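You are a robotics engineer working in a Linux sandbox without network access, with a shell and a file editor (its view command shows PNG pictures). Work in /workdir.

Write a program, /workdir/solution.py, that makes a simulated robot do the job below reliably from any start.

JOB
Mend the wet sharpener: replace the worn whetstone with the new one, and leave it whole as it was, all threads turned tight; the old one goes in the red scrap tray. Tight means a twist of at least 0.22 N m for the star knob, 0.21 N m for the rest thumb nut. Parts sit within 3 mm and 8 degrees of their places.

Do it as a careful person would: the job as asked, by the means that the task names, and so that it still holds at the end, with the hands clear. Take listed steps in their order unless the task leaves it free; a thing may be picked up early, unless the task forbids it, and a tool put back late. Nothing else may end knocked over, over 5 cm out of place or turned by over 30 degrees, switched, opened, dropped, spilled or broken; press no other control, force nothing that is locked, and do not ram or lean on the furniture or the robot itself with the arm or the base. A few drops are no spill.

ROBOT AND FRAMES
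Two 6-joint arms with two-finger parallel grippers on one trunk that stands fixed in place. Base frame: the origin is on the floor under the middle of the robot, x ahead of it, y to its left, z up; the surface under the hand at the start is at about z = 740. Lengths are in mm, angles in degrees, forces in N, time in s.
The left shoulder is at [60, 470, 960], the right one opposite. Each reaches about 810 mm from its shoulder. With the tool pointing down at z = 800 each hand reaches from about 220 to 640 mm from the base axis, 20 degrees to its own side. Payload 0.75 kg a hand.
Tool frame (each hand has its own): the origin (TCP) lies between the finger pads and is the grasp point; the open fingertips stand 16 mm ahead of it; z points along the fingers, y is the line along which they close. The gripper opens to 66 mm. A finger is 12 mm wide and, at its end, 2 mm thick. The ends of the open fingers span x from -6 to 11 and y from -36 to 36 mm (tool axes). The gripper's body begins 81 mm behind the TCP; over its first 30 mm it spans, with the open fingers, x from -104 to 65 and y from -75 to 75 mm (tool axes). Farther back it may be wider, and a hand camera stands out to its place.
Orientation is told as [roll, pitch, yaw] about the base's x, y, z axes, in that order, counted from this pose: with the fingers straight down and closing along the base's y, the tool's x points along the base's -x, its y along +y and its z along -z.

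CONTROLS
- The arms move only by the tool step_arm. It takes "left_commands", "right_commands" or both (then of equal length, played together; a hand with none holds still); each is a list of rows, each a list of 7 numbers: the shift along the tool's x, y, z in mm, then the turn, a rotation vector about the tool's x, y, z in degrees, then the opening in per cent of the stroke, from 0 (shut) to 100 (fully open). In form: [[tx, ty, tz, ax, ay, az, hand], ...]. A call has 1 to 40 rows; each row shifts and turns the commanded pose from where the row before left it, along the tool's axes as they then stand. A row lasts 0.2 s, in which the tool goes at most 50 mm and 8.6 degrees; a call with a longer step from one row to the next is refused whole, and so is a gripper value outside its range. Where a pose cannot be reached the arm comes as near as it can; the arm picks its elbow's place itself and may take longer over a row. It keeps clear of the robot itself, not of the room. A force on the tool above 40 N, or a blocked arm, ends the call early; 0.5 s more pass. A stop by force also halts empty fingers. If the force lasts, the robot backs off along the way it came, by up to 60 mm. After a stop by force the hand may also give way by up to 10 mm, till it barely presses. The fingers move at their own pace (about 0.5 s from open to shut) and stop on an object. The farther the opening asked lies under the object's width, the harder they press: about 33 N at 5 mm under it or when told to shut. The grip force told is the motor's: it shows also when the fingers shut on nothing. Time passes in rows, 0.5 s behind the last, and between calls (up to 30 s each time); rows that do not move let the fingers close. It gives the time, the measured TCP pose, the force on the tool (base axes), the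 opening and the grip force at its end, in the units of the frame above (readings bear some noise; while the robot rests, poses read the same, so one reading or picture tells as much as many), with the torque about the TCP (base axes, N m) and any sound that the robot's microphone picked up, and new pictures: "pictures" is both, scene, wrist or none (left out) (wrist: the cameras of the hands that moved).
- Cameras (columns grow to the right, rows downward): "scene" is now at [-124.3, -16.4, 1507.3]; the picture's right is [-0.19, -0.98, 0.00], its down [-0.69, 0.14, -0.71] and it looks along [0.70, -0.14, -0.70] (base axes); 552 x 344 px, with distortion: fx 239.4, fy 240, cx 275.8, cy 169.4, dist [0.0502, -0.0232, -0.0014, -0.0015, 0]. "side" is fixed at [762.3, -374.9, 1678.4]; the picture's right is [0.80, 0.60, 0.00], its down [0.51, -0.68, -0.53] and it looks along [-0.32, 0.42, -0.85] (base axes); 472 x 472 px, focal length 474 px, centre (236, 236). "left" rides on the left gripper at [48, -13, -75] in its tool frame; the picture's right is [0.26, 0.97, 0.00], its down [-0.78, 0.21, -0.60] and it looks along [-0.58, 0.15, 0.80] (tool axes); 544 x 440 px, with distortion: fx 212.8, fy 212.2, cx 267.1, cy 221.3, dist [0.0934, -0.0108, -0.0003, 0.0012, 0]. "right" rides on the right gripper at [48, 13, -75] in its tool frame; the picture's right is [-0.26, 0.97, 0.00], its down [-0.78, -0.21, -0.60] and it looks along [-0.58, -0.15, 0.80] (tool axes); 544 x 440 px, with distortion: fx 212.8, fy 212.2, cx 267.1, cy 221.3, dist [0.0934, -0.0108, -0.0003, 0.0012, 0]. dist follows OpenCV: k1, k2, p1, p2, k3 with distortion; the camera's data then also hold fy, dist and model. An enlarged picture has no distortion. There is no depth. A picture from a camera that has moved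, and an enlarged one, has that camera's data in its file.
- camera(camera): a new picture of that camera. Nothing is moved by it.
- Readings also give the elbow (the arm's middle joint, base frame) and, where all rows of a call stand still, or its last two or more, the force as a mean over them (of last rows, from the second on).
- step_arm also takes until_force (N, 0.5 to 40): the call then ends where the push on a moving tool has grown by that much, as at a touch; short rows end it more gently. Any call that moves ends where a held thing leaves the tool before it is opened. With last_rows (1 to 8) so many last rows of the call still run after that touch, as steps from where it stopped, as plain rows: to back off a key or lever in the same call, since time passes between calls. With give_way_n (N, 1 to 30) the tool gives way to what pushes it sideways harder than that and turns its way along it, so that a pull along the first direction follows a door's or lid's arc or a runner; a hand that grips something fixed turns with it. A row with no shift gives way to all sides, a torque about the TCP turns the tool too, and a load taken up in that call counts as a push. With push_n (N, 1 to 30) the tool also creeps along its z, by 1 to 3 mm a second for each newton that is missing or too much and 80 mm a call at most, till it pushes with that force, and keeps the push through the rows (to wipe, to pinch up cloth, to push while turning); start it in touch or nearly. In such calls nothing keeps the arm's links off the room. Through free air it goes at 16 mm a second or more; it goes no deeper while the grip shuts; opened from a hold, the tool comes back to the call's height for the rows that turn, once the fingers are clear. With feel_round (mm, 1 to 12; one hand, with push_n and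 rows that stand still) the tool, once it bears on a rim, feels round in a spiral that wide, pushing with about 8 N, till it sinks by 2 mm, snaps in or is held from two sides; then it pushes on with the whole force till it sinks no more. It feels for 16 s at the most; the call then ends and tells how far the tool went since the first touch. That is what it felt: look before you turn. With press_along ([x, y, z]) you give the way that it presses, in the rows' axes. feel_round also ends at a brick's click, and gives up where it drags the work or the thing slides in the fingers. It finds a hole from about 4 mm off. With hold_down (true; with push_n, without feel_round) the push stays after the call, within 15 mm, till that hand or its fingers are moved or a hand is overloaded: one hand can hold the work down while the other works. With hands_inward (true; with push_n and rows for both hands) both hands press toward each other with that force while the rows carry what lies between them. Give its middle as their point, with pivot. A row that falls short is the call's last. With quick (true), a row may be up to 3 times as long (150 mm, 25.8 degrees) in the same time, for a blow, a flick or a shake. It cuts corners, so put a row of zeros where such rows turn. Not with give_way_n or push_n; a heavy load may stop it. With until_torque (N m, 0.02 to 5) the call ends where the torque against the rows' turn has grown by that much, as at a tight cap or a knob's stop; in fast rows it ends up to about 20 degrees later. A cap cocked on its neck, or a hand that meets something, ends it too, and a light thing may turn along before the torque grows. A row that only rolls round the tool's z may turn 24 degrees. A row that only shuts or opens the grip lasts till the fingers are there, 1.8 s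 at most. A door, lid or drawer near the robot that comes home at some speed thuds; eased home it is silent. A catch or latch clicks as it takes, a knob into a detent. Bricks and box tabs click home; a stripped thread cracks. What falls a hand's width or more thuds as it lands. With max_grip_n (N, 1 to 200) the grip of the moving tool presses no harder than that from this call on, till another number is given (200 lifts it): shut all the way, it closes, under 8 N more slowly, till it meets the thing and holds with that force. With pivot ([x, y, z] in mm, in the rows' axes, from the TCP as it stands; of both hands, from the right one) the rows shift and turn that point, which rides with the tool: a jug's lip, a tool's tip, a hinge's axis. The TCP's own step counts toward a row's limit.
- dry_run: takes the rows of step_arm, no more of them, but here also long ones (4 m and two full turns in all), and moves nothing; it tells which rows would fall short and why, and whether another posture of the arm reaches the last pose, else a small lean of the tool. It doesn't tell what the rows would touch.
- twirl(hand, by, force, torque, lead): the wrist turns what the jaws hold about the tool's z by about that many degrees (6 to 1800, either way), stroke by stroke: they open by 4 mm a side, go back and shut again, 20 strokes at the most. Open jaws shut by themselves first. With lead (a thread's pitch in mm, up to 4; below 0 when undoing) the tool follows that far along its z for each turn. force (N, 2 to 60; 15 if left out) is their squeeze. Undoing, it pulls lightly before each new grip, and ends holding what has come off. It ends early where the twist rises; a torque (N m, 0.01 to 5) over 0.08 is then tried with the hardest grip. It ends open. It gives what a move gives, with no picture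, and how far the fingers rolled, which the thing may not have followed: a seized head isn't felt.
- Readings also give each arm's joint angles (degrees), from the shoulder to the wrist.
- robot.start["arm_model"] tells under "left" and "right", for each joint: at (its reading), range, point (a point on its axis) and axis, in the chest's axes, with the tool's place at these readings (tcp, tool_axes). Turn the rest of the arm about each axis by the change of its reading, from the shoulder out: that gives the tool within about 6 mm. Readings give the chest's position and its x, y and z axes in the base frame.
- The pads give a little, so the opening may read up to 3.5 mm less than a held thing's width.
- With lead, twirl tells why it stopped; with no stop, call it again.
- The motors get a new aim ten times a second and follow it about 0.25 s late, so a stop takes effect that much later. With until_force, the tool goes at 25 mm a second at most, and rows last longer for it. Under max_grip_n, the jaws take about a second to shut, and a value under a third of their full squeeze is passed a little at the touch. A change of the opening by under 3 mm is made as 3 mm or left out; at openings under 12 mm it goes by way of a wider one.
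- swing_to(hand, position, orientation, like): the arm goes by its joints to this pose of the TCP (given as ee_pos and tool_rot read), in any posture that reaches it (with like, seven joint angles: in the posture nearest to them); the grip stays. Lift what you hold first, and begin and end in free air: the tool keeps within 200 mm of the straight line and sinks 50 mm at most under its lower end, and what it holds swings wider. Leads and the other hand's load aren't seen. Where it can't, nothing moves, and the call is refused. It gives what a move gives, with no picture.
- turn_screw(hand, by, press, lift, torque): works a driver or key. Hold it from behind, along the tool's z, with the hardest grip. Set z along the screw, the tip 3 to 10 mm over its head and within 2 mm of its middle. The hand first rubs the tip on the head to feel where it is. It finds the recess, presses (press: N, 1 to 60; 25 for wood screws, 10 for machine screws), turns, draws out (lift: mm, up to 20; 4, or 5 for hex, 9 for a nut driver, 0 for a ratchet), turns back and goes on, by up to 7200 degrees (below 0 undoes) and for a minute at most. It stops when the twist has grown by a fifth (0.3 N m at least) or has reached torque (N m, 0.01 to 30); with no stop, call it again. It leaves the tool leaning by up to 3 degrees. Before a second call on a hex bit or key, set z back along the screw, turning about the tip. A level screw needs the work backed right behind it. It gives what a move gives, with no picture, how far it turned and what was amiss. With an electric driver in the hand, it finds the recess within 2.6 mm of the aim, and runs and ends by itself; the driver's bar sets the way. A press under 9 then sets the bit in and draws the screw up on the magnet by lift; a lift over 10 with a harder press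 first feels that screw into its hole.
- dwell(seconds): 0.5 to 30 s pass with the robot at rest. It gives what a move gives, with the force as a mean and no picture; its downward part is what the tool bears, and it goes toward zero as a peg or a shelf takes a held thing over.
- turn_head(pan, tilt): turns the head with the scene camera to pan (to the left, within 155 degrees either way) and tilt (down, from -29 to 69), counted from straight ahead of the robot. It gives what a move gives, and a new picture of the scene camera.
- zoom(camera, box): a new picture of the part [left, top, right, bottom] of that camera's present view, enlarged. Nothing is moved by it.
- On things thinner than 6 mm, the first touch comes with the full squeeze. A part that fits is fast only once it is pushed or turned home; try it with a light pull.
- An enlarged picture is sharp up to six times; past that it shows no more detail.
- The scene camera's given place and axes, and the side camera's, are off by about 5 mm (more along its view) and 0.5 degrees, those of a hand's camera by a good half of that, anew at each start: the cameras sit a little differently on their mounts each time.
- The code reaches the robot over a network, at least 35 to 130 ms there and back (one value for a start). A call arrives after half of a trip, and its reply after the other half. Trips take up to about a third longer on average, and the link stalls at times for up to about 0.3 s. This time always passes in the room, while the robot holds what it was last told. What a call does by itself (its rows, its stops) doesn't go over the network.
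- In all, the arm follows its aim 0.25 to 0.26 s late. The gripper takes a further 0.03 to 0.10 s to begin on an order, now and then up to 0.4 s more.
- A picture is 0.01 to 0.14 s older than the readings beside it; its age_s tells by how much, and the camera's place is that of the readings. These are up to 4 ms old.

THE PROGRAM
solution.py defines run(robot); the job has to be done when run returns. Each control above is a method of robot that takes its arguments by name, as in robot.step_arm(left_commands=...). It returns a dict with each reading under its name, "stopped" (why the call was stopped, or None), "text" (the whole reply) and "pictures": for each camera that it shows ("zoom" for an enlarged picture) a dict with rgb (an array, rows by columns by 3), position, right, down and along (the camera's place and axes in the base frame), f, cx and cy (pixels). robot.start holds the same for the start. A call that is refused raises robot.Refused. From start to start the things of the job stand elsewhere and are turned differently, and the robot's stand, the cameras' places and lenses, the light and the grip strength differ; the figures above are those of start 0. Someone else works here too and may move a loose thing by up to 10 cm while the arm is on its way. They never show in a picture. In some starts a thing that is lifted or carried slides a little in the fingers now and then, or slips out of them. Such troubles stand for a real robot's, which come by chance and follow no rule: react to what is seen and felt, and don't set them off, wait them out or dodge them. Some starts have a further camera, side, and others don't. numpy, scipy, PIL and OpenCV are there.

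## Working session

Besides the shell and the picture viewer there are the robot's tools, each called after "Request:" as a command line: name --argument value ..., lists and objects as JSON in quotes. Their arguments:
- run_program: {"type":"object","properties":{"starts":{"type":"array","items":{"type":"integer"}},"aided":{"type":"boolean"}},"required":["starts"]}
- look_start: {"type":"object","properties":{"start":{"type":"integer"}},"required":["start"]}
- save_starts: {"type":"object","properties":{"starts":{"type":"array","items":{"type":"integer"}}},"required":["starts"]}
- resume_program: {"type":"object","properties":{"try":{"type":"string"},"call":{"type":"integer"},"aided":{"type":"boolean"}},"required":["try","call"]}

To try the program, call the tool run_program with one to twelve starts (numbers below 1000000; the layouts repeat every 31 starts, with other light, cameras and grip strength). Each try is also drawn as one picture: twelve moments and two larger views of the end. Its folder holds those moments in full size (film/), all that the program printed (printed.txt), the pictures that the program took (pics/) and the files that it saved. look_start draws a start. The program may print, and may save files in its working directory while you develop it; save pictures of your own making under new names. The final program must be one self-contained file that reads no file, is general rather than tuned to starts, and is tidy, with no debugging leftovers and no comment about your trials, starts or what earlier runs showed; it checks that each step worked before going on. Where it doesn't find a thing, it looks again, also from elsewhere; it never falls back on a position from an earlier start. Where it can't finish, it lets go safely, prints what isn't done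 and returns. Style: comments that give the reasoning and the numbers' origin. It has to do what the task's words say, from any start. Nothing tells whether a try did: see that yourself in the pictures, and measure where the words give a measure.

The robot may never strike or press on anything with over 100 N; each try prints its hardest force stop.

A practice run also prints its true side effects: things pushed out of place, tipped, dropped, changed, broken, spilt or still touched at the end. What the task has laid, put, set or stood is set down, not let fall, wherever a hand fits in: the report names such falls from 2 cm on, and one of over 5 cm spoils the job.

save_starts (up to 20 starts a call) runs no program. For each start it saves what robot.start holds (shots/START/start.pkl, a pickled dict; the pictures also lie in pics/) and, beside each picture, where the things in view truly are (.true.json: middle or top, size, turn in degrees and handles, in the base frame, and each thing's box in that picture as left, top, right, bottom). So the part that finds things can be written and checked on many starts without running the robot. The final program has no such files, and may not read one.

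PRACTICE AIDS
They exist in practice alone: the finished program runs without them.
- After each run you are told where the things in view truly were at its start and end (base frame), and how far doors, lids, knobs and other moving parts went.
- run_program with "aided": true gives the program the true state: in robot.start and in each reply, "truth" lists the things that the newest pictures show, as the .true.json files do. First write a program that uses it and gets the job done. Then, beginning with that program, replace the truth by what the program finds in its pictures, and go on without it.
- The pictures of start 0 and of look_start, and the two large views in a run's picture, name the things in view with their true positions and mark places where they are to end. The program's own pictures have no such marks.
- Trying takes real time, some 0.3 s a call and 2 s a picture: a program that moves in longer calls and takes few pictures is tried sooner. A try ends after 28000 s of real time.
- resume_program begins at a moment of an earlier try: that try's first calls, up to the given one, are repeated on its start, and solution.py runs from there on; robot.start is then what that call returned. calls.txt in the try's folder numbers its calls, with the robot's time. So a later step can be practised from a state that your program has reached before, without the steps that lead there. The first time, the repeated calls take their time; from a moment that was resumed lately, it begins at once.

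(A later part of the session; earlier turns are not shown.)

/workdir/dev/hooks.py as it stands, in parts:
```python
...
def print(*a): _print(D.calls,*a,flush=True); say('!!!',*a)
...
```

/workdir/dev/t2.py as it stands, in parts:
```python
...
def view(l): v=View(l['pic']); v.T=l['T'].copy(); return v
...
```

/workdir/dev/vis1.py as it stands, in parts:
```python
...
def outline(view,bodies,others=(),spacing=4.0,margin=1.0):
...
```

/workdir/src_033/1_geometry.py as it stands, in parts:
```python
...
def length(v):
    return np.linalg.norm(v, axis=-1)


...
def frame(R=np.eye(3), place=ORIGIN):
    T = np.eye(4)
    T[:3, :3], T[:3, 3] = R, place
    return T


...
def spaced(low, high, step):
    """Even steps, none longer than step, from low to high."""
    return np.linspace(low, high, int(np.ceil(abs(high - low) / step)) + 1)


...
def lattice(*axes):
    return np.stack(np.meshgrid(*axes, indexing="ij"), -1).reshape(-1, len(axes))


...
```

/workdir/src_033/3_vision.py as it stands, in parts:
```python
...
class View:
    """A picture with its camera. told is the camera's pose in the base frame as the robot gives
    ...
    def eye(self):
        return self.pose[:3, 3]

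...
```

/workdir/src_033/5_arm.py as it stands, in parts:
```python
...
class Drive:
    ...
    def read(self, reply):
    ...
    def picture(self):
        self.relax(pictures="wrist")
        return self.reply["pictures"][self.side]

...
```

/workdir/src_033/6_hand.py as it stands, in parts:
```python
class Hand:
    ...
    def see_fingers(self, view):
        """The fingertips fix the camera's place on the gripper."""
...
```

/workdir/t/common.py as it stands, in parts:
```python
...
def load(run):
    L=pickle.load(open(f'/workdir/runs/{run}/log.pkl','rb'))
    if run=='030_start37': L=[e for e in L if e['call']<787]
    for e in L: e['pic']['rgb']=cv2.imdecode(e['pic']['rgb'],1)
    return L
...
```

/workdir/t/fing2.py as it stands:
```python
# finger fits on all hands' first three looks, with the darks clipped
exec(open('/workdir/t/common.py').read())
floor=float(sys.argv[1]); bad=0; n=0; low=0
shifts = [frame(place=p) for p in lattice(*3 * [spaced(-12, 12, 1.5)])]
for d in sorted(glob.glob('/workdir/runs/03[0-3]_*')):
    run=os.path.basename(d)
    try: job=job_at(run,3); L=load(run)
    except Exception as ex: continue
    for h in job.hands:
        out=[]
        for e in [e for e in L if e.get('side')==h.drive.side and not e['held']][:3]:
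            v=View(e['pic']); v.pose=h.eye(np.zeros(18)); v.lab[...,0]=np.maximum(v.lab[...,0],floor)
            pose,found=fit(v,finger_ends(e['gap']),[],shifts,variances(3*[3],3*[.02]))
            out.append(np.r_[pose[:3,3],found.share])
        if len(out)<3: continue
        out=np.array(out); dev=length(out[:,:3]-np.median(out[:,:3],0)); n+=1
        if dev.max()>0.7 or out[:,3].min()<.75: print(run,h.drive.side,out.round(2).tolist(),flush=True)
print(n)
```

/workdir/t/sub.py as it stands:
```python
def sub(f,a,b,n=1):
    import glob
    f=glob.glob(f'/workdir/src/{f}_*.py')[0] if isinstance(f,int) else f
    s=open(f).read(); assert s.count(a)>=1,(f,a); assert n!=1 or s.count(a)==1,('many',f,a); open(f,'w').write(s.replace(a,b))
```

```bash
cd /workdir; cat t/sub.py; (OMP_NUM_THREADS=1 python3 t/fing2.py 18 > v/f0.txt &  OMP_NUM_THREADS=1 python3 t/fing2.py 34 > v/f25.txt; wait); for f in v/f0.txt v/f25.txt; do echo $f; tail -n 30 $f; done; grep -h "!!!" runs/03[0-3]_*/dbg.txt | grep -v "forced\|END" | cut -c6-140 | sed 's/^ *//' | sort | uniq -c | sort -rn | head -60
```

```text
def sub(f,a,b,n=1):
    import glob
    f=glob.glob(f'/workdir/src/{f}_*.py')[0] if isinstance(f,int) else f
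    s=open(f).read(); assert s.count(a)>=1,(f,a); assert n!=1 or s.count(a)==1,('many',f,a); open(f,'w').write(s.replace(a,b))
v/f0.txt
96
v/f25.txt
030_start33 right [[-0.65, -0.36, 1.32, 0.94], [-0.67, -0.27, 0.47, 0.88], [-0.67, -0.19, 0.4, 0.93]]
030_start37 right [[0.93, 0.87, 5.21, 0.93], [0.94, 0.88, 4.45, 0.94], [0.97, 0.95, 4.46, 0.93]]
030_start43 right [[0.43, 0.27, -2.63, 0.87], [0.46, 0.35, -3.55, 0.91], [0.45, 0.44, -3.4, 0.91]]
030_start45 right [[-0.19, 0.47, 2.24, 0.88], [-0.09, 0.49, 1.53, 0.76], [-0.1, 0.51, 1.46, 0.94]]
031_start53 right [[-2.14, 0.73, 4.8, 0.91], [-2.18, 0.79, 3.94, 0.89], [-2.14, 0.85, 3.91, 0.95]]
031_start57 left [[-2.92, 1.12, 1.5, 0.98], [-2.87, 1.09, 1.39, 0.7], [-2.86, 1.06, 0.92, 0.92]]
031_start58 right [[-6.07, 2.04, 1.27, 0.64], [-6.31, 2.11, 2.04, 0.7], [-6.3, 2.18, 1.87, 0.91]]
031_start59 right [[0.13, -1.3, 4.58, 0.65], [0.0, -1.2, 4.49, 0.64], [0.03, -1.16, 4.14, 0.93]]
032_start65 left [[-3.59, 0.35, 2.9, 0.85], [-3.56, 0.2, 2.61, 0.63], [-3.64, 0.23, 2.22, 0.91]]
033_start79 left [[3.23, 0.46, -2.03, 0.88], [3.33, 0.35, -2.71, 0.74], [3.34, 0.36, -3.03, 0.9]]
033_start86 left [[2.8, 1.41, -3.6, 0.84], [2.87, 1.24, -4.51, 0.82], [2.85, 1.23, -4.77, 0.92]]
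96
     14 !!! Trying to take off the tool rest: the tool rest is not to be seen.
      7 !!! Trying to fit and tighten the right thumb nut: it is not tight on its seat.
      6 !!! Trying to let go: something holds the hand back.
      6 !!! Trying to fit and tighten the left thumb nut: it does not go down into its place.
      5 !!! Trying to take off the stone flange: the stone flange is not to be seen.
      5 !!! Trying to take off the star knob: it does not lie where it was seen.
      5 !!! Trying to take off the right thumb nut: something holds the hand back.
      5 !!! Trying to fit and tighten the left thumb nut: it does not sit in its place.
      4 !!! Trying to take off the drip feeder: out of reach.
      4 !!! Trying to fit and tighten the star knob: the star knob is not to be seen.
      4 !!! Giving up: neither hand can bring the star knob to its place. Not done: take off the star knob; take off the stone flange; put the 
      3 !!! Trying to take off the star knob: it is not between the fingers.
      3 !!! Trying to take off the right thumb nut: the fingers missed the right thumb nut.
      3 !!! Trying to fit the tool rest: the tool rest is not to be seen.
      3 !!! Giving up: no attempt worked. Not done: take off the tool rest; take off the star knob; take off the stone flange; put the worn sto
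      2 !!! Giving up: no attempt worked. Not done: take off the stone flange; put the worn stone in the scrap tray; fit the new stone; fit the
      2 !!! Giving up: no attempt worked. Not done: fit and tighten the left thumb nut; fit the drip feeder.
      1 !!! Trying to take off the tool rest: the fingers missed the tool rest.
      1 !!! Trying to take off the tool rest: stopped in row 6 (left hand): the held thing left the tool; the commanded pose is now the measure
      1 !!! Trying to take off the stone flange: stopped in row 11 (left hand): the force on the tool passed its limit at 48 N (the readings ar
      1 !!! Trying to take off the stone flange: stopped in row 11 (left hand): the force on the tool passed its limit at 43 N (the readings ar
      1 !!! Trying to take off the stone flange: stopped in row 11 (left hand): the force on the tool passed its limit at 42 N (the readings ar
      1 !!! Trying to take off the stone flange: stopped in row 11 (left hand): the force on the tool passed its limit at 41 N (the readings ar
      1 !!! Trying to take off the stone flange: stopped in row 11 (left hand): the force on the tool passed its limit at 40 N (the readings ar
      1 !!! Trying to take off the stone flange: stopped in row 10 (left hand): the force on the tool passed its limit at 42 N (the readings ar
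      1 !!! Trying to take off the star knob: stopped in row 40 (left hand): the arm was blocked; the commanded pose is now the measured one.
      1 !!! Trying to take off the star knob: stopped in row 22 (left hand): the arm was blocked; the commanded pose is now the measured one.
      1 !!! Trying to take off the star knob: stopped in row 11 (right hand): the arm was blocked (hand on something outside); the commanded po
      1 !!! Trying to take off the right thumb nut: stopped in row 7 (right hand): the held thing left the tool; the commanded pose is now the 
      1 !!! Trying to take off the drip feeder: stopped in row 5 (right hand): the held thing left the tool; the commanded pose is now the meas
      1 !!! Trying to take off the drip feeder: stopped in row 3 (right hand): the force on the tool passed its limit at 40 N (the readings are
      1 !!! Trying to take off the drip feeder: stopped in row 10 (right hand): the held thing left the tool; the commanded pose is now the mea
      1 !!! Trying to take off the drip feeder: something holds the hand back.
      1 !!! Trying to take off the drip feeder: it does not go down into its place.
      1 !!! Trying to put the worn stone in the scrap tray: stopped in row 8 (right hand): the held thing left the tool; the commanded pose is 
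      1 !!! Trying to let go: stopped in row 2 (left hand): the force on the tool passed its limit at 46 N (the readings are from after the sto
      1 !!! Trying to let go: stopped in row 11 (left hand): the force on the tool passed its limit at 52 N (the readings are from after the st
      1 !!! Trying to let go: stopped in row 11 (left hand): the force on the tool passed its limit at 48 N (the readings are from after the st
      1 !!! Trying to let go: stopped in row 11 (left hand): the force on the tool passed its limit at 43 N (the readings are from after the st
      1 !!! Trying to let go: stopped in row 11 (left hand): the force on the tool passed its limit at 41 N (the readings are from after the st
      1 !!! Trying to let go: stopped in row 10 (left hand): the force on the tool passed its limit at 43 N (the readings are from after the st
      1 !!! Trying to fit the stone flange: stopped in row 9 (right hand): the held thing left the tool; the commanded pose is now the measured
      1 !!! Trying to fit and tighten the star knob: the fingers missed the star knob.
      1 !!! Trying to fit and tighten the star knob: it is not tight on its seat.
      1 !!! Trying to fit and tighten the left thumb nut: stopped in row 9 (right hand): the held thing left the tool; the commanded pose is no
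      1 !!! Trying to fit and tighten the left thumb nut: stopped in row 6 (right hand): the held thing left the tool; the commanded pose is no
      1 !!! Trying to fit and tighten the left thumb nut: it is not tight on its seat.
      1 !!! Trying to fit and tighten the left thumb nut: it does not come free.
      1 !!! The hand is not clear of the work: out of reach.
      1 !!! Giving up: no attempt worked. Not done: take off the star knob; take off the stone flange; put the worn stone in the scrap tray; fi
      1 !!! Giving up: no attempt worked. Not done: take off the right thumb nut; take off the tool rest; take off the star knob; take off the 
      1 !!! Giving up: no attempt worked. Not done: take off the drip feeder; take off the left thumb nut; take off the right thumb nut; take o
      1 !!! Giving up: no attempt worked. Not done: fit and tighten the star knob; fit the tool rest; fit and tighten the right thumb nut; fit 
      1 !!! Giving up: neither hand can bring the worn stone to its place. Not done: put the worn stone in the scrap tray; fit the new stone; f
      1 !!! Giving up: neither hand can bring the tool rest to its place. Not done: fit the tool rest; fit and tighten the right thumb nut; fit
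      1 !!! Giving up: neither hand can bring the right thumb nut to its place. Not done: take off the right thumb nut; take off the tool rest;
      1 !!! Giving up: neither hand can bring the new stone to its place. Not done: fit the new stone; fit the stone flange; fit and tighten th
```

```bash
cd /workdir; python3 - <<'E'
import sys; sys.path.insert(0,'t')
from sub import sub
sub(6 if False else 5,'''        view.pose = self.eye(self.errors)
        shifts = [frame(place=p) for p in lattice(*3 * [spaced(-9, 9, 1.5)])]''' ,'''        view.pose = self.eye(self.errors)''') if False else None
E
grep -n "def see_fingers" src/*.py; cat > t/jumps.py <<'E'
exec(open('/workdir/t/common.py').read())
for d in sorted(glob.glob('/workdir/runs/0[23]*')):
    run=os.path.basename(d)
    try: L=pickle.load(open(d+'/log.pkl','rb'))
    except Exception: continue
    last={}; drops='DROPPED' in open(d+'/dbg.txt').read()
    for e in L:
        if e.get('origin') is None: continue
        for t in e['truth']:
            if 'centre' not in t or t['name']=='rest thumb nut' and False: continue
            c=np.array(t['centre'])-e['origin']; k=t.get('id',t['name'])
            if t['name']=='rest thumb nut': 
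                ks=[q for q in last if q.startswith('nut') and length(last[q][0]-c)<12]
                k=ks[0] if ks else 'nut%d'%len(last)
                if not ks and c[2]<30:
                    bel=[p[0][:3,3] for n,p in e['parts'].items() if 'nut' in n]
                    if min(length((b-c)[:2]) for b in bel)>12 and not (e.get('held') or '').endswith('nut'): print(run,e['call'],'nut at',c.round(),'believed',[b.round().tolist() for b in bel],'drops' if drops else '')
            elif k in last and length(last[k][0]-c)>12 and abs(last[k][0][2]-c[2])<2 and c[2]<90:
                print(run,last[k][1],e['call'],t['name'],last[k][0].round(),c.round(),'held',e.get('held'),'drops' if drops else '')
            last[k]=(c,e['call'])
E
OMP_NUM_THREADS=1 python3 t/jumps.py 2>&1 | cut -c1-200
```

```text
src/6_hand.py:103:    def see_fingers(self, view):
Traceback (most recent call last):
  File "/workdir/t/jumps.py", line 6, in <module>
    last={}; drops='DROPPED' in open(d+'/dbg.txt').read()
                                ~~~~^^^^^^^^^^^^^^
FileNotFoundError: [Errno 2] No such file or directory: '/workdir/runs/020_start0/dbg.txt'
```

```bash
cd /workdir; sed -i "s/drops='DROPPED' in open(d+'\/dbg.txt').read()/drops=os.path.exists(d+'\/dbg.txt') and 'DROPPED' in open(d+'\/dbg.txt').read()/" t/jumps.py; OMP_NUM_THREADS=1 python3 t/jumps.py 2>&1 | cut -c1-200 | awk '{k=$1 $3 $4 $5; if(!(k in s)) print; s[k]=1}' | head -70
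```

```text
023_start5 4 4 green boot sock [ 60. 658.  -9.] [ 60. 786.  -9.] held None 
023_start5 4 5 green boot sock [ 60. 786.  -9.] [ 60. 658.  -9.] held None 
023_start5 5 6 green boot sock [ 60. 786.  -9.] [ 60. 658.  -9.] held None 
023_start5 6 15 green boot sock [ 60. 786.  -9.] [ 60. 658.  -9.] held None 
023_start5 15 17 green boot sock [ 60. 786.  -9.] [ 60. 658.  -9.] held None 
023_start5 17 19 green boot sock [ 60. 786.  -9.] [ 60. 658.  -9.] held None 
023_start5 19 21 green boot sock [ 60. 786.  -9.] [ 60. 658.  -9.] held None 
026_start2 4 4 green boot sock [ 60. 658.  -9.] [ 60. 786.  -9.] held None 
026_start2 4 5 green boot sock [ 60. 786.  -9.] [ 60. 658.  -9.] held None 
026_start2 5 6 green boot sock [ 60. 786.  -9.] [ 60. 658.  -9.] held None 
026_start2 6 7 green boot sock [ 60. 786.  -9.] [ 60. 658.  -9.] held None 
026_start2 7 8 green boot sock [ 60. 786.  -9.] [ 60. 658.  -9.] held None 
026_start2 8 17 green boot sock [ 60. 786.  -9.] [ 60. 658.  -9.] held None 
026_start2 17 19 green boot sock [ 60. 786.  -9.] [ 60. 658.  -9.] held None 
026_start2 19 21 green boot sock [ 60. 786.  -9.] [ 60. 658.  -9.] held None 
026_start2 21 23 green boot sock [ 60. 786.  -9.] [ 60. 658.  -9.] held None 
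026_start2 23 35 green boot sock [ 60. 786.  -9.] [ 60. 658.  -9.] held None 
026_start2 35 47 green boot sock [ 60. 786.  -9.] [ 60. 658.  -9.] held drip feeder 
026_start2 47 56 green boot sock [ 60. 786.  -9.] [ 60. 658.  -9.] held None 
026_start2 56 149 green boot sock [ 60. 786.  -9.] [ 60. 658.  -9.] held None 
026_start2 149 153 green boot sock [ 60. 786.  -9.] [ 60. 658.  -9.] held None 
026_start2 153 192 green boot sock [ 60. 786.  -9.] [ 60. 658.  -9.] held None 
026_start2 192 194 green boot sock [ 60. 786.  -9.] [ 60. 658.  -9.] held None 
026_start2 194 198 green boot sock [ 60. 786.  -9.] [ 60. 658.  -9.] held None 
026_start2 198 211 green boot sock [ 60. 786.  -9.] [ 60. 658.  -9.] held None 
026_start2 211 215 green boot sock [ 60. 786.  -9.] [ 60. 658.  -9.] held None 
026_start2 215 227 green boot sock [ 60. 786.  -9.] [ 60. 658.  -9.] held None 
026_start2 227 229 green boot sock [ 60. 786.  -9.] [ 60. 658.  -9.] held None 
026_start2 229 235 green boot sock [ 60. 786.  -9.] [ 60. 658.  -9.] held None 
026_start2 235 245 green boot sock [ 60. 786.  -9.] [ 60. 658.  -9.] held right thumb nut 
026_start2 245 253 green boot sock [ 60. 786.  -9.] [ 60. 658.  -9.] held None 
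026_start2 253 273 green boot sock [ 60. 786.  -9.] [ 60. 658.  -9.] held tool rest 
026_start5 4 4 green boot sock [ 60. 658.  -9.] [ 60. 786.  -9.] held None 
026_start5 4 5 green boot sock [ 60. 786.  -9.] [ 60. 658.  -9.] held None 
026_start5 5 6 green boot sock [ 60. 786.  -9.] [ 60. 658.  -9.] held None 
026_start5 6 7 green boot sock [ 60. 786.  -9.] [ 60. 658.  -9.] held None 
026_start5 7 8 green boot sock [ 60. 786.  -9.] [ 60. 658.  -9.] held None 
026_start5 8 17 green boot sock [ 60. 786.  -9.] [ 60. 658.  -9.] held None 
026_start5 17 19 green boot sock [ 60. 786.  -9.] [ 60. 658.  -9.] held None 
026_start5 19 21 green boot sock [ 60. 786.  -9.] [ 60. 658.  -9.] held None 
026_start5 21 23 green boot sock [ 60. 786.  -9.] [ 60. 658.  -9.] held None 
026_start5 23 34 green boot sock [ 60. 786.  -9.] [ 60. 658.  -9.] held None 
026_start5 34 46 green boot sock [ 60. 786.  -9.] [ 60. 658.  -9.] held drip feeder 
026_start5 46 55 green boot sock [ 60. 786.  -9.] [ 60. 658.  -9.] held None 
026_start5 55 57 green boot sock [ 60. 786.  -9.] [ 60. 658.  -9.] held None 
026_start5 57 60 green boot sock [ 60. 786.  -9.] [ 60. 658.  -9.] held None 
026_start5 60 111 green boot sock [ 60. 786.  -9.] [ 60. 658.  -9.] held None 
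026_start5 111 113 green boot sock [ 60. 786.  -9.] [ 60. 658.  -9.] held None 
026_start5 113 117 green boot sock [ 60. 786.  -9.] [ 60. 658.  -9.] held None 
026_start5 117 130 green boot sock [ 60. 786.  -9.] [ 60. 658.  -9.] held None 
026_start5 130 133 green boot sock [ 60. 786.  -9.] [ 60. 658.  -9.] held None 
026_start5 133 143 green boot sock [ 60. 786.  -9.] [ 60. 658.  -9.] held None 
026_start5 143 145 green boot sock [ 60. 786.  -9.] [ 60. 658.  -9.] held None 
026_start5 145 150 green boot sock [ 60. 786.  -9.] [ 60. 658.  -9.] held None 
026_start5 150 158 green boot sock [ 60. 786.  -9.] [ 60. 658.  -9.] held left thumb nut 
026_start5 158 166 green boot sock [ 60. 786.  -9.] [ 60. 658.  -9.] held None 
026_start5 166 168 green boot sock [ 60. 786.  -9.] [ 60. 658.  -9.] held None 
026_start5 168 172 green boot sock [ 60. 786.  -9.] [ 60. 658.  -9.] held None 
026_start5 172 222 green boot sock [ 60. 786.  -9.] [ 60. 658.  -9.] held None 
026_start5 222 224 green boot sock [ 60. 786.  -9.] [ 60. 658.  -9.] held None 
026_start5 224 228 green boot sock [ 60. 786.  -9.] [ 60. 658.  -9.] held None 
026_start5 228 238 green boot sock [ 60. 786.  -9.] [ 60. 658.  -9.] held right thumb nut 
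026_start5 238 246 green boot sock [ 60. 786.  -9.] [ 60. 658.  -9.] held None 
027_start2 4 4 green boot sock [ 60. 658.  -9.] [ 60. 786.  -9.] held None 
027_start2 4 5 green boot sock [ 60. 786.  -9.] [ 60. 658.  -9.] held None 
027_start2 5 6 green boot sock [ 60. 786.  -9.] [ 60. 658.  -9.] held None 
027_start2 6 7 green boot sock [ 60. 786.  -9.] [ 60. 658.  -9.] held None 
027_start2 7 8 green boot sock [ 60. 786.  -9.] [ 60. 658.  -9.] held None 
027_start2 8 17 green boot sock [ 60. 786.  -9.] [ 60. 658.  -9.] held None 
027_start2 17 19 green boot sock [ 60. 786.  -9.] [ 60. 658.  -9.] held None 
```

```bash
cd /workdir; OMP_NUM_THREADS=1 python3 t/jumps.py 2>&1 | grep -v "sock\|duster\|cloth" | cut -c1-170 | awk '{k=$1 $4 $5 $6; if($3=="nut") k=$1 $3 $5 $6; if(!(k in s)) print; s[k]=1}' | head -50
```

```text
029_start1 524 530 new whetstone [-16. 201.  50.] [-20. 218.  49.] held new stone 
030_start33 276 nut at [ -80. -245.    8.] believed [[-90.0, 272.0, 0.0], [-93.0, -274.0, 0.0]] 
030_start36 418 422 new whetstone [-42. 201.  10.] [-33. 229.  10.] held None 
030_start44 584 587 tool rest [ -43. -274.    9.] [ -60. -249.    9.] held None 
030_start47 699 nut at [-71. 212.   8.] believed [[-91.0, 271.0, 0.0], [-47.0, -95.0, 120.0]] 
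031_start53 583 nut at [ -83. -351.    8.] believed [[-91.0, 271.0, 1.0], [-90.0, -272.0, 0.0]] 
031_start56 592 nut at [ -82. -203.    8.] believed [[-92.0, 272.0, 0.0], [-92.0, -272.0, 0.0]] 
031_start63 716 nut at [ -37. -296.    8.] believed [[-90.0, -270.0, 127.0], [-47.0, -95.0, 120.0]] 
032_start67 146 nut at [ -67. -168.    8.] believed [[-66.0, -276.0, 167.0], [-47.0, -95.0, 121.0]] drops
032_start67 314 nut at [ 145. -202.   18.] believed [[-91.0, 271.0, 0.0], [-45.0, -327.0, 112.0]] drops
032_start68 303 nut at [  19. -238.   12.] believed [[-56.0, -304.0, 1.0], [-17.0, -238.0, 58.0]] drops
032_start69 232 nut at [ -71. -281.    8.] believed [[-19.0, 293.0, -1.0], [-52.0, -303.0, -0.0]] drops
032_start69 262 264 tool rest [  21. -226.   27.] [  28. -203.   26.] held None drops
032_start70 154 nut at [ 23. 153.   8.] believed [[-59.0, 181.0, 1.0], [-47.0, -95.0, 121.0]] drops
032_start71 54 56 drip feeder [   7. -290.   40.] [  85. -308.   40.] held None drops
032_start74 227 nut at [  30. -314.   12.] believed [[5.0, 195.0, -0.0], [-14.0, -314.0, 65.0]] drops
033_start79 552 568 star knob [94. 76. 85.] [121.  82.  85.] held None drops
033_start80 619 621 tool rest [-41. 276.   9.] [ 12. 267.   9.] held None drops
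033_start83 537 551 star knob [ 99. -80.  85.] [ 89. -65.  85.] held None drops
033_start87 287 nut at [-91. 184.   8.] believed [[-90.0, 271.0, 0.0], [-78.0, -242.0, 2.0]] drops
```

```bash
cd /workdir; python3 - <<'E'
import sys; sys.path.insert(0,'t')
from sub import sub
sub(6,'''        view.pose = self.eye(self.errors)
        shifts = [frame(place=p) for p in lattice(*3 * [spaced(-9, 9, 1.5)])]''','''        view.pose = self.eye(self.errors)
        # Glints show edges within the black fingers that could be taken for their outline.
        view.lab[..., 0] = np.maximum(view.lab[..., 0], 22)
        shifts = [frame(place=p) for p in lattice(*3 * [spaced(-12, 12, 1.5)])]''')
sub(6,'''        view = View(self.drive.picture())
        if not self.knows_fingers and not self.held:
            self.see_fingers(view)
''','''        picture = self.drive.picture()
        if not self.knows_fingers and not self.held:
            self.see_fingers(View(picture))
        view = View(picture)
''')
E
awk '$1>=405 && $1<=470' runs/033_start83/dbg.txt | cut -c1-230 | head -50; grep -l "scrap tray: stopped" runs/*/dbg.txt
```

```text
 406   travel [ 30. -34. 143.] tilt 24 yaw 45 miss [ 1.96 -0.39  1.4  -0.11 -0.09 -0.15] bias [ 0.08 -0.05  0.25 -0.23 -0.25  0.23] play [ 0.05  0.09  0.05 -0.1   0.02 -0.12]
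 407   look r 0.93 761 innov [ 0.66 -0.4  -0.45 -0.02  0.05  0.1 ] at [ 30. -32. 130.]
 407   seen worn stone 0.97 606 [-0.01 -0.11 84.97] err [ 0.  -0.1 -0. ] yaw 45.0/0.0 tilt 0.2/0
 408   settle 1 tol 1.5 [ 1.82 -0.37 -4.92] -> [ 0.66 -0.84  0.06 -0.16 -0.13 -0.03]
 410   slide True 15:(1.2,0.5,0.1) 4:(1.0,0.2,0.3) rot [-0.09 -0.17  0.13] F [0.3, 0.3, 1.4]
 411   look r 0.92 737 innov [-0.27 -0.28 -0.26 -0.11  0.12  0.07] at [ 31. -32. 103.]
 411   seen worn stone 0.96 596 [-0.08 -0.2  84.94] err [-0.1 -0.2 -0.1] yaw 45.0/0.0 tilt 0.1/0
 414   settle 3 tol 0.9 [ 0.5   0.25 -3.75] -> [ 0.41  0.04 -0.65  0.03  0.01 -0.12]
 416   took worn stone 40.4 32.9 [ 8.75 45.   24.69]
 419   slide True 4:(-0.9,-0.1,-3.1) 9:(-0.7,-0.2,0.0) 13:(-1.9,-1.5,-3.9) rot [-0.29  0.35  0.14] F [0.6, 0.6, -7.3]
 421 TEXT heard: thud
 421 DROPPED worn stone [ 111.11 -252.33  191.56] 21 24
 423 !!! Trying to put the worn stone in the scrap tray: forced drop.
 428   travel [  67. -174.  162.] tilt 30 yaw 90 miss [ 1.25  0.53 -0.62  0.31 -0.48  0.03] bias [ 0.14 -0.1   0.38 -0.11  0.23  0.09] play [ 0.04  0.1   0.06 -0.06  0.01 -0.09]
 429   look r 0.84 109 innov [-0.14  1.12 -0.2  -0.22  0.11 -0.07] at [  66. -183.  154.]
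 429   cands worn stone cpu 21 [(464, 1.0, [68.0, -259.0, 4.0], 0), (134, 0.52, [64.0, -260.0, 21.0], 17), (134, 0.52, [72.0, -258.0, 21.0], 15)] TRUE [([68.0, -258.0, 14.0], 0)]
 430   travel [  68. -259.  174.] tilt 0 yaw 90 miss [-2.44  1.52 -0.96  0.32  0.41  0.34] bias [ 0.1  -0.08  0.26 -0.45  0.17  0.35] play [ 0.04  0.11  0.07 -0.05  0.01 -0.06]
 431   look r 0.82 211 innov [ 0.17  0.79  0.47 -0.16 -0.15 -0.09] at [  71. -262.  164.]
 431   cands worn stone cpu 2 [(486, 1.0, [68.0, -259.0, 6.0], 0), (113, 0.46, [71.0, -256.0, 24.0], 20), (97, 0.42, [67.0, -268.0, 27.0], 19)] TRUE [([68.0, -258.0, 14.0], 0)]
 431   seen worn stone 1.0 486 [  68.1  -258.72    5.5 ] err [ 0.2 -0.7  1.5] yaw 45.0/58.0 tilt 0.5/0
 432   travel [  24. -250.   63.] tilt 24 yaw 75 miss [-1.12 -0.44 -0.72 -0.05  0.11  0.03] bias [ 0.12 -0.08  0.17 -0.44  0.2   0.39] play [ 0.04  0.11  0.08 -0.05  0.01 -0.06]
 433   look r 0.87 89 innov [-0.47  0.17  0.69 -0.3  -0.09  0.  ] at [  26. -246.   52.]
 433   seen worn stone 0.96 669 [  67.89 -259.06    4.35] err [-0.1 -1.1  0.3] yaw 75.0/58.0 tilt 0.2/0
 434   settle 1 tol 1.5 [-1.45 -1.04 -7.61] -> [-0.38 -0.51 -0.3  -0.16  0.16  0.53]
 436   slide True 15:(-1.0,-0.5,0.5) 4:(-0.4,-0.1,0.8) rot [-0.05  0.22  0.16] F [0.6, 0.2, 1.8]
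 437   look r 0.85 78 innov [-0.17  0.41 -0.02  0.08 -0.02 -0.01] at [  25. -246.   22.]
 437   seen worn stone 0.93 631 [  68.08 -259.09    4.32] err [ 0.1 -1.1  0.3] yaw 75.0/58.0 tilt 0.2/0
 438   settle 1 tol 0.9 [-0.5  -1.1  -3.58] -> [-0.21 -0.46  0.31 -0.16  0.07  0.31]
 440   took worn stone 40.4 33.4 [  7.91 -45.    23.83]
 442   slide True 4:(-0.8,-0.1,-0.2) 7:(-0.5,-0.3,-1.1) rot [-0.05  0.18 -0.03] F [-0.8, -0.1, -6.9]
 443   travel [  25. -266.   70.] tilt 24 yaw 75 miss [-0.79  0.04 -3.05 -0.24  0.65  0.21] bias [ 0.09 -0.31  0.33  0.35 -0.1   0.19] play [ 0.04  0.07  0.11  0.    0.05 -0.02]
 444   look r 0.89 93 innov [ 0.33  0.63  1.66 -0.51 -0.13  0.11] at [  70. -276.   48.]
 444   held worn stone 0.93 617 [ 0.29  0.44  0.16 -0.1   0.31  0.09]  err [ 0.4 -0.7  0.9] yaw 74.9/58.0 tilt 0.4/0
 444   seen scrap tray 1.0 33 [  70.12 -275.44   -0.01] err [ 0.1 -0.4 -0. ] yaw -0.0/0.0 tilt 0.0/0
 445   settle 1 tol 1.5 [  0.1    0.33 -38.17] -> [ 0.69 -0.7  -0.92  0.25  0.53 -0.29]
 447   slide True 1:(0.7,-1.2,0.5) -2:(0.3,-0.8,-1.1) rot [ 0.09 -0.06 -0.37] F [1.3, 0.7, -0.1]
 452   slide True 11:(1.0,-0.2,0.2) 21:(2.7,0.3,2.7) 32:(1.5,-0.6,0.5) rot [-0.08 -0.61 -0.19] F [-1.2, -0.2, -2.3]
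 453   look r 0.83 82 innov [ 0.21  0.35  0.7  -0.16 -0.13  0.07] at [  24. -263.   49.]
 453   seen worn stone 0.93 646 [  68.96 -274.61    4.1 ] err [-0.  -0.6  0.1] yaw 75.5/58.0 tilt 0.2/0
 453 ===== 12 fit the new stone t 789.2 wall 1416 cpu 80
 454   travel [-156. -441.  289.] tilt 1 yaw 1 miss [ 4.95 -1.6   1.2   0.24 -0.81  0.01] bias [ 0.31 -0.75  0.63  0.02  0.03  0.22] play [ 0.05  0.07  0.07 -0.02  0.01 -0.06]
 455   travel [130. 278.  69.] tilt 24 yaw -90 miss [-0.19  0.3  -0.74  0.13 -0.42 -0.14] bias [-0.06 -0.06  0.23  0.04  0.18  0.09] play [-0.02 -0.05 -0.06 -0.07 -0.    0.01]
 456   look l 0.95 152 innov [-1.47 -2.01  0.87  0.32  0.05 -0.11] at [131. 276.  59.]
 456   seen new stone 0.94 180 [ 84.76 274.17  12.5 ] err [-0.2 -0.7  0.5] yaw -90.0/0.0 tilt 0.7/0
 458   settle 2 tol 1.5 [-0.8  -2.11 -6.19] -> [ 0.69 -0.53  0.62 -0.18 -0.3  -0.03]
 461   slide True 15:(1.1,-1.6,1.3) 4:(-0.4,0.3,-1.9) rot [0.15 0.22 0.03] F [-3.5, 1.3, 1.5]
 462   look l 0.96 124 innov [-1.17 -1.01  2.    0.24  0.03  0.21] at [130. 274.  32.]
 462   seen new stone 0.86 150 [ 85.09 273.92  12.03] err [ 0.2 -1.   0. ] yaw -90.0/0.0 tilt 1.0/0
 467   settle 5 tol 0.9 [-0.15  0.05 -5.81] -> [ 0.22 -0.02  0.61  0.11 -0.02 -0.04]
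 469   took new stone 40.6 33.2 [  8.09 -45.    24.04]
runs/031_start64/dbg.txt
```

```bash
cd /workdir; awk '$1>=548 && $1<=600' runs/033_start79/dbg.txt | cut -c1-230 | head -60
```

```text
 548   look l 0.91 266 innov [ 0.03 -0.46 -0.54 -0.1  -0.22 -0.05] at [ 94.  78. 119.]
 548   seen star knob 0.96 73 [94.21 77.16 74.76] err [0.2 1.1 0.3] yaw -10.1/8.0 tilt 0.2/0
 549   settle 1 tol 1.5 [-0.04 -0.87 -6.4 ] -> [ 0.46 -1.18  0.09 -0.2  -0.1   0.08]
 551   slide True 16:(-0.8,-0.8,-0.5) 4:(0.1,1.4,-1.2) rot [-0.35 -0.22  0.03] F [0.4, -0.2, 1.0]
 552   look l 0.93 211 innov [-0.11  0.03 -0.02 -0.02  0.04  0.1 ] at [94. 77. 92.]
 552   seen star knob 0.88 84 [94.44 77.2  74.66] err [0.4 1.2 0.2] yaw -9.5/8.0 tilt 0.4/0
 555   settle 3 tol 0.9 [ 0.59  0.42 -5.91] -> [-0.48  0.35 -1.32  0.01  0.06 -0.11]
 557   took star knob 33.9 33.4 [ 2.11  0.   23.62]
 559   slide True 4:(-0.3,0.1,-3.0) 7:(0.9,-0.4,-0.7) rot [-0.15 -0.24  0.18] F [0.2, 0.3, -2.4]
 561 DROPPED star knob [ 73.62  56.81 163.12] 9 20
 563 !!! Trying to fit and tighten the star knob: forced drop.
 567   travel [ 73.  89. 253.] tilt 10 yaw -90 miss [ 0.67  0.44 -2.35 -0.08  0.39 -0.24] bias [-0.11  0.21 -0.39 -0.13  0.25  0.12] play [ 0.02  0.13  0.09 -0.06 -0.01  0.04]
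 568   look l 0.95 287 innov [-0.25  0.19  0.01 -0.13 -0.11 -0.17] at [ 73.  88. 243.]
 568   cands star knob cpu 9 [(51, 0.87, [121.0, 82.0, 96.0], 180), (42, 0.96, [119.0, 84.0, 74.0], 1), (38, 1.0, [125.0, 75.0, 79.0], 47)] TRUE [([121.0, 82.0, 85.0], 180)]
 569   travel [119.  84. 147.] tilt 0 yaw -120 miss [ 0.14  0.12 -2.69 -0.03 -0.13  0.11] bias [-0.11  0.2  -0.45 -0.11  0.45  0.05] play [ 0.02  0.13  0.07 -0.06  0.01  0.04]
 570   look l 0.89 313 innov [-0.14  0.35  0.58 -0.   -0.02  0.09] at [120.  86. 140.]
 570   cands star knob cpu 3 [(58, 0.98, [121.0, 84.0, 71.0], 2), (49, 0.95, [117.0, 79.0, 74.0], 24), (47, 0.82, [120.0, 83.0, 97.0], 178)] TRUE [([121.0, 82.0, 85.0], 180)]
 570   seen star knob 0.98 59 [121.43  83.58  71.02] err [ 0.2  1.8 -3.5] yaw 23.0/40.0 tilt 2.0/180
 571   travel [121.  82. 126.] tilt 0 yaw -103 miss [ 0.74  2.09 -0.13 -0.04  0.01  0.24] bias [-0.04  0.24 -0.48 -0.12  0.5   0.05] play [-0.01  0.12  0.08 -0.05  0.01  0.04]
 572   look l 0.89 267 innov [ 0.1  -0.19 -0.56 -0.01  0.01 -0.02] at [121.  82. 114.]
 572   seen star knob 0.91 53 [120.74  85.54  73.6 ] err [-0.3  3.6 -0.9] yaw 166.1/40.0 tilt 0.2/180
 573   settle 1 tol 1.5 [-0.13  4.02 -2.88] -> [-1.43 -0.18 -0.47  0.08  0.01  0.01]
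 575   slide True 16:(-0.3,0.0,1.7) 4:(0.1,-0.0,1.4) rot [-0.08 -0.13 -0.17] F [1.8, -1.0, 1.3]
 576   look l 0.94 240 innov [-0.06 -0.09  0.31  0.   -0.01  0.02] at [121.  86.  89.]
 576   seen star knob 0.99 68 [120.71  84.06  68.62] err [-0.3  2.  -5.9] yaw 166.2/40.0 tilt 0.5/180 BAD
 583   settle 7 tol 0.9 [-0.4  -1.64 -9.25] -> [-0.57 -0.46 -0.34  0.04 -0.   -0.11]
 585   took star knob 33.9 32.7 [ 1.31  0.   22.81]
 587   slide True 4:(-0.3,0.4,-0.4) 7:(0.1,0.9,-1.0) rot [ 0.23  0.02 -0.03] F [1.1, -0.1, -1.7]
 588   travel [  1.  -0. 171.] tilt 0 yaw 0 miss [-0.25 -0.83  0.42  0.25  0.02  0.39] bias [-0.07  0.26 -0.66 -0.11  0.52 -0.36] play [ 0.    0.14  0.11 -0.02  0.01  0.05]
 589   look l 0.91 222 innov [ 0.18  0.04 -0.34  0.12 -0.07 -0.06] at [  0.   1. 147.]
 589   held star knob 0.88 56 [-0.38 -0.21  0.43 -0.19 -0.3   0.44]  err [-0.6 -0.5 -6.5] yaw -90.6/143.0 tilt 0.4/180 BAD
 591   settle 2 tol 1.5 [-0.48 -0.45 -7.96] -> [ 0.57 -0.25 -1.27 -0.02 -0.12  0.04]
 592   look l 0.88 228 innov [-0.02 -0.02 -0.1   0.06 -0.01 -0.02] at [ -1.   0. 141.]
 592   held star knob 0.94 60 [ 0.02  0.    0.2   0.06  0.35 -0.24]  err [-0.7 -0.6 -6.9] yaw -89.8/144.0 tilt 0.5/180 BAD
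 596   settle 4 tol 0.8 [ 0.76 -0.41 -2.59] -> [0.13 0.41 1.02 0.11 0.07 0.08]
 600   slide True 9:(0.1,-0.4,0.7) 5:(0.6,-0.8,2.3) 2:(0.5,-0.5,1.1) -2:(-0.1,0.6,-2.2) rot [0.24 0.12 0.04] F [0.3, -0.3, 12.1]
```

```bash
cd /workdir; awk '$1>=40 && $1<=92' runs/033_start85/dbg.txt | cut -c1-250 | head -60
```

```text
  40 DROPPED drip feeder [  76.31 -151.87  208.06] 8 17
  42 !!! Trying to take off the drip feeder: forced drop.
  47   travel [  81. -186.  204.] tilt 10 yaw 90 miss [-0.06 -1.65 -0.28 -0.1   0.08 -0.03] bias [ 0.05 -0.16  0.23 -0.17  0.05  0.01] play [ 0.06 -0.03 -0.01 -0.08 -0.03  0.07]
  48   look r 0.72 121 innov [-0.29  1.08 -0.67 -0.01 -0.06 -0.13] at [  81. -184.  193.]
  48   cands drip feeder cpu 40 [(24, 0.78, [3.0, -86.0, 131.0], 93), (22, 0.74, [36.0, -90.0, 130.0], 92), (21, 0.71, [21.0, -70.0, 131.0], 93)] TRUE [([114.0, -468.0, 13.0], 90)]
  49   travel [  2. -67. 307.] tilt 10 yaw 30 miss [-0.42  0.14 -0.94 -0.02  0.08 -0.2 ] bias [ 0.03 -0.16  0.19 -0.17  0.05 -0.13] play [ 0.07 -0.03 -0.02 -0.08 -0.04  0.08]
  50   look r 0.91 638 innov [ 0.84 -0.22  0.15 -0.    0.15  0.01] at [  1. -68. 296.]
  50   cands drip feeder cpu 2 [(9, 0.42, [-7.0, -59.0, 129.0], 90), (8, 0.39, [9.0, -75.0, 134.0], 88), (4, 0.21, [26.0, -42.0, 109.0], 1)] TRUE [([114.0, -468.0, 13.0], 90)]
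  50   UNSEEN drip feeder 0.42 22 [ -7.34 -59.15 129.07] err [-79.4 414.7 116.1] yaw 129.3/-34.0 tilt 89.8/90 BAD
  51   travel [  -1. -109.  299.] tilt 20 yaw 60 miss [ 0.99 -0.41 -0.77 -0.05 -0.04  0.06] bias [ 0.07 -0.19  0.22 -0.16  0.06 -0.03] play [ 0.07 -0.04 -0.02 -0.08 -0.03  0.1 ]
  52   look r 0.89 651 innov [-0.6   0.29 -0.54  0.03 -0.07 -0.01] at [  -0. -107.  289.]
  52   cands drip feeder cpu 3 [(18, 0.56, [-21.0, -58.0, 139.0], 88), (15, 0.49, [-19.0, -44.0, 130.0], 91), (13, 0.46, [-29.0, -66.0, 130.0], 91)] TRUE [([114.0, -468.0, 13.0], 90)]
  52   UNSEEN drip feeder 0.56 33 [-20.98 -57.75 139.08] err [-108.4  443.2  126.7] yaw -70.3/-34.0 tilt 87.8/90 BAD
  53   travel [-204. -437.  288.] tilt 2 yaw -2 miss [-1.41 -0.73  0.31  0.03  0.05  0.19] bias [ 0.18 -0.22  0.19 -0.12  0.03  0.13] play [ 0.07 -0.03 -0.02 -0.08 -0.02  0.07]
  54   cands drip feeder cpu 149 [(29, 0.55, [-89.0, 54.0, 101.0], 87), (23, 0.55, [-79.0, 14.0, 156.0], 86), (22, 0.61, [19.0, 12.0, 139.0], 90)] TRUE [([114.0, -468.0, 13.0], 90)]
  55   cands drip feeder cpu 113 [(58, 0.95, [152.0, -451.0, 13.0], 90), (21, 0.63, [116.0, -78.0, 116.0], 88), (20, 0.52, [-51.0, -19.0, 161.0], 90)] TRUE [([114.0, -468.0, 13.0], 90)]
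  56   travel [ 116. -446.  192.] tilt 0 yaw 90 miss [-1.02  0.25 -0.58  0.25  0.27 -0.02] bias [ 0.22 -0.23  0.16 -0.19 -0.04  0.17] play [ 0.06 -0.03 -0.03 -0.09 -0.03  0.07]
  57   look r 0.77 357 innov [-0.09  0.4   0.83 -0.2  -0.05  0.04] at [ 116. -448.  182.]
  57   cands drip feeder cpu 4 [(61, 0.86, [152.0, -451.0, 14.0], 85), (6, 0.24, [110.0, -438.0, -12.0], 3), (5, 0.23, [127.0, -440.0, -11.0], 3)] TRUE [([114.0, -468.0, 13.0], 90)]
  57   seen drip feeder 0.86 71 [ 151.59 -451.11   13.79] err [-0.4 -1.5  3.6] yaw 84.4/-34.0 tilt 85.3/90
  57   plan drip feeder cpu 0 lie [ 0.01 -1.    0.08] ('right', array([ 0.58, -0.05, -0.82]), array([ 0.  ,  0.77, -0.64]))
  59   travel [ 100. -446.  110.] tilt 35 yaw 174 miss [-1.38  1.42 -1.97 -0.1   0.56  0.17] bias [ 0.15 -0.28  0.13  0.09 -0.2   0.01] play [ 0.05 -0.04 -0.02 -0.1  -0.05  0.09]
  60   look r 1.0 24 innov [-0.31  0.01 -0.09  0.01  0.08 -0.03] at [ 110. -449.  104.]
  60   seen drip feeder 0.82 70 [ 151.22 -451.22   13.2 ] err [-1.3 -0.8  0.3] yaw 83.2/-34.0 tilt 89.4/90
  61   settle 1 tol 1.5 [ -2.66   2.87 -12.36] -> [-0.47  1.02 -0.83  0.37 -0.22 -0.48]
  68   slide True 68:(0.4,2.2,-0.2) 57:(1.2,1.9,0.4) 46:(2.0,1.5,0.8) 36:(3.5,3.6,1.1) 25:(3.1,3.2,1.5) 15:(1.5,3.5,0.2) 4:(2.1,2.9,0.7) rot [ 0.69 -0.5   1.34] F [-1.9, 1.1, 1.6]
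  69   look r 1.0 9 innov [-0.61  0.27 -0.35  0.22  0.15 -0.26] at [ 106. -451.   18.]
  69   seen drip feeder 0.84 170 [ 152.02 -451.07   13.87] err [-0.4 -0.7  1.6] yaw 83.3/-34.0 tilt 89.7/90
  75   settle 6 tol 0.9 [ 2.05  4.27 -3.84] -> [-1.3   6.38 -2.22  0.94  0.95  1.89]
  75 !!! Trying to take off the drip feeder: something holds the hand back.
  78 TEXT right hand out of reach, approached as far as the arm can: row 3 (row 3: the arm can't take that pose from this posture; short by 17.0 mm and 1.0 degrees)
  78 !!! Trying to take off the drip feeder: out of reach.
  80 TEXT right hand out of reach, approached as far as the arm can: row 2 (row 2: the arm can't take that pose from this posture; short by 5.0 mm and 0.0 degrees)
  80 !!! Trying to take off the drip feeder: out of reach.
  83 TEXT right hand out of reach, approached as far as the arm can: row 16 (row 16: joint 4 at its end (1 is at the shoulder); short by 6.0 mm and 4.0 degrees)
  83 !!! Trying to take off the drip feeder: out of reach.
  86   travel [ 116. -389.  184.] tilt 20 yaw 90 miss [ 7.59 -2.43  8.04 -0.1  -3.47 -0.22] bias [ 0.69  0.24  0.17  1.5  -1.5   1.5 ] play [ 0.12 -0.04 -0.03 -0.1  -0.04  0.08]
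  87   look r 1.0 48 innov [-0.85  0.51  0.13  0.2   0.19  0.14] at [ 109. -400.  169.]
  87   cands drip feeder cpu 71 [(73, 0.94, [151.0, -454.0, 14.0], 89), (13, 0.42, [15.0, -437.0, 13.0], 92), (12, 0.45, [108.0, -443.0, 15.0], 90)] TRUE [([114.0, -470.0, 13.0], 90)]
  88 TEXT right hand out of reach, approached as far as the arm can: row 7 (row 7: joint 4 at its end (1 is at the shoulder); short by 4.0 mm and 4.0 degrees)
  88 !!! Trying to take off the drip feeder: out of reach.
  88 !!! Giving up: no attempt worked. Not done: take off the drip feeder; take off the left thumb nut; take off the right thumb nut; take off the tool rest; take off the star knob; take off the stone flange; put the worn stone in the scrap tray; fit
  89 TEXT right hand out of reach, approached as far as the arm can: row 10 (row 10: joint 4 at its end (1 is at the shoulder); short by 9.0 mm and 3.0 degrees)
  89 !!! The hand is not clear of the work: out of reach.
  89 !!! END t 336.2 wall 833 cpu 424
```

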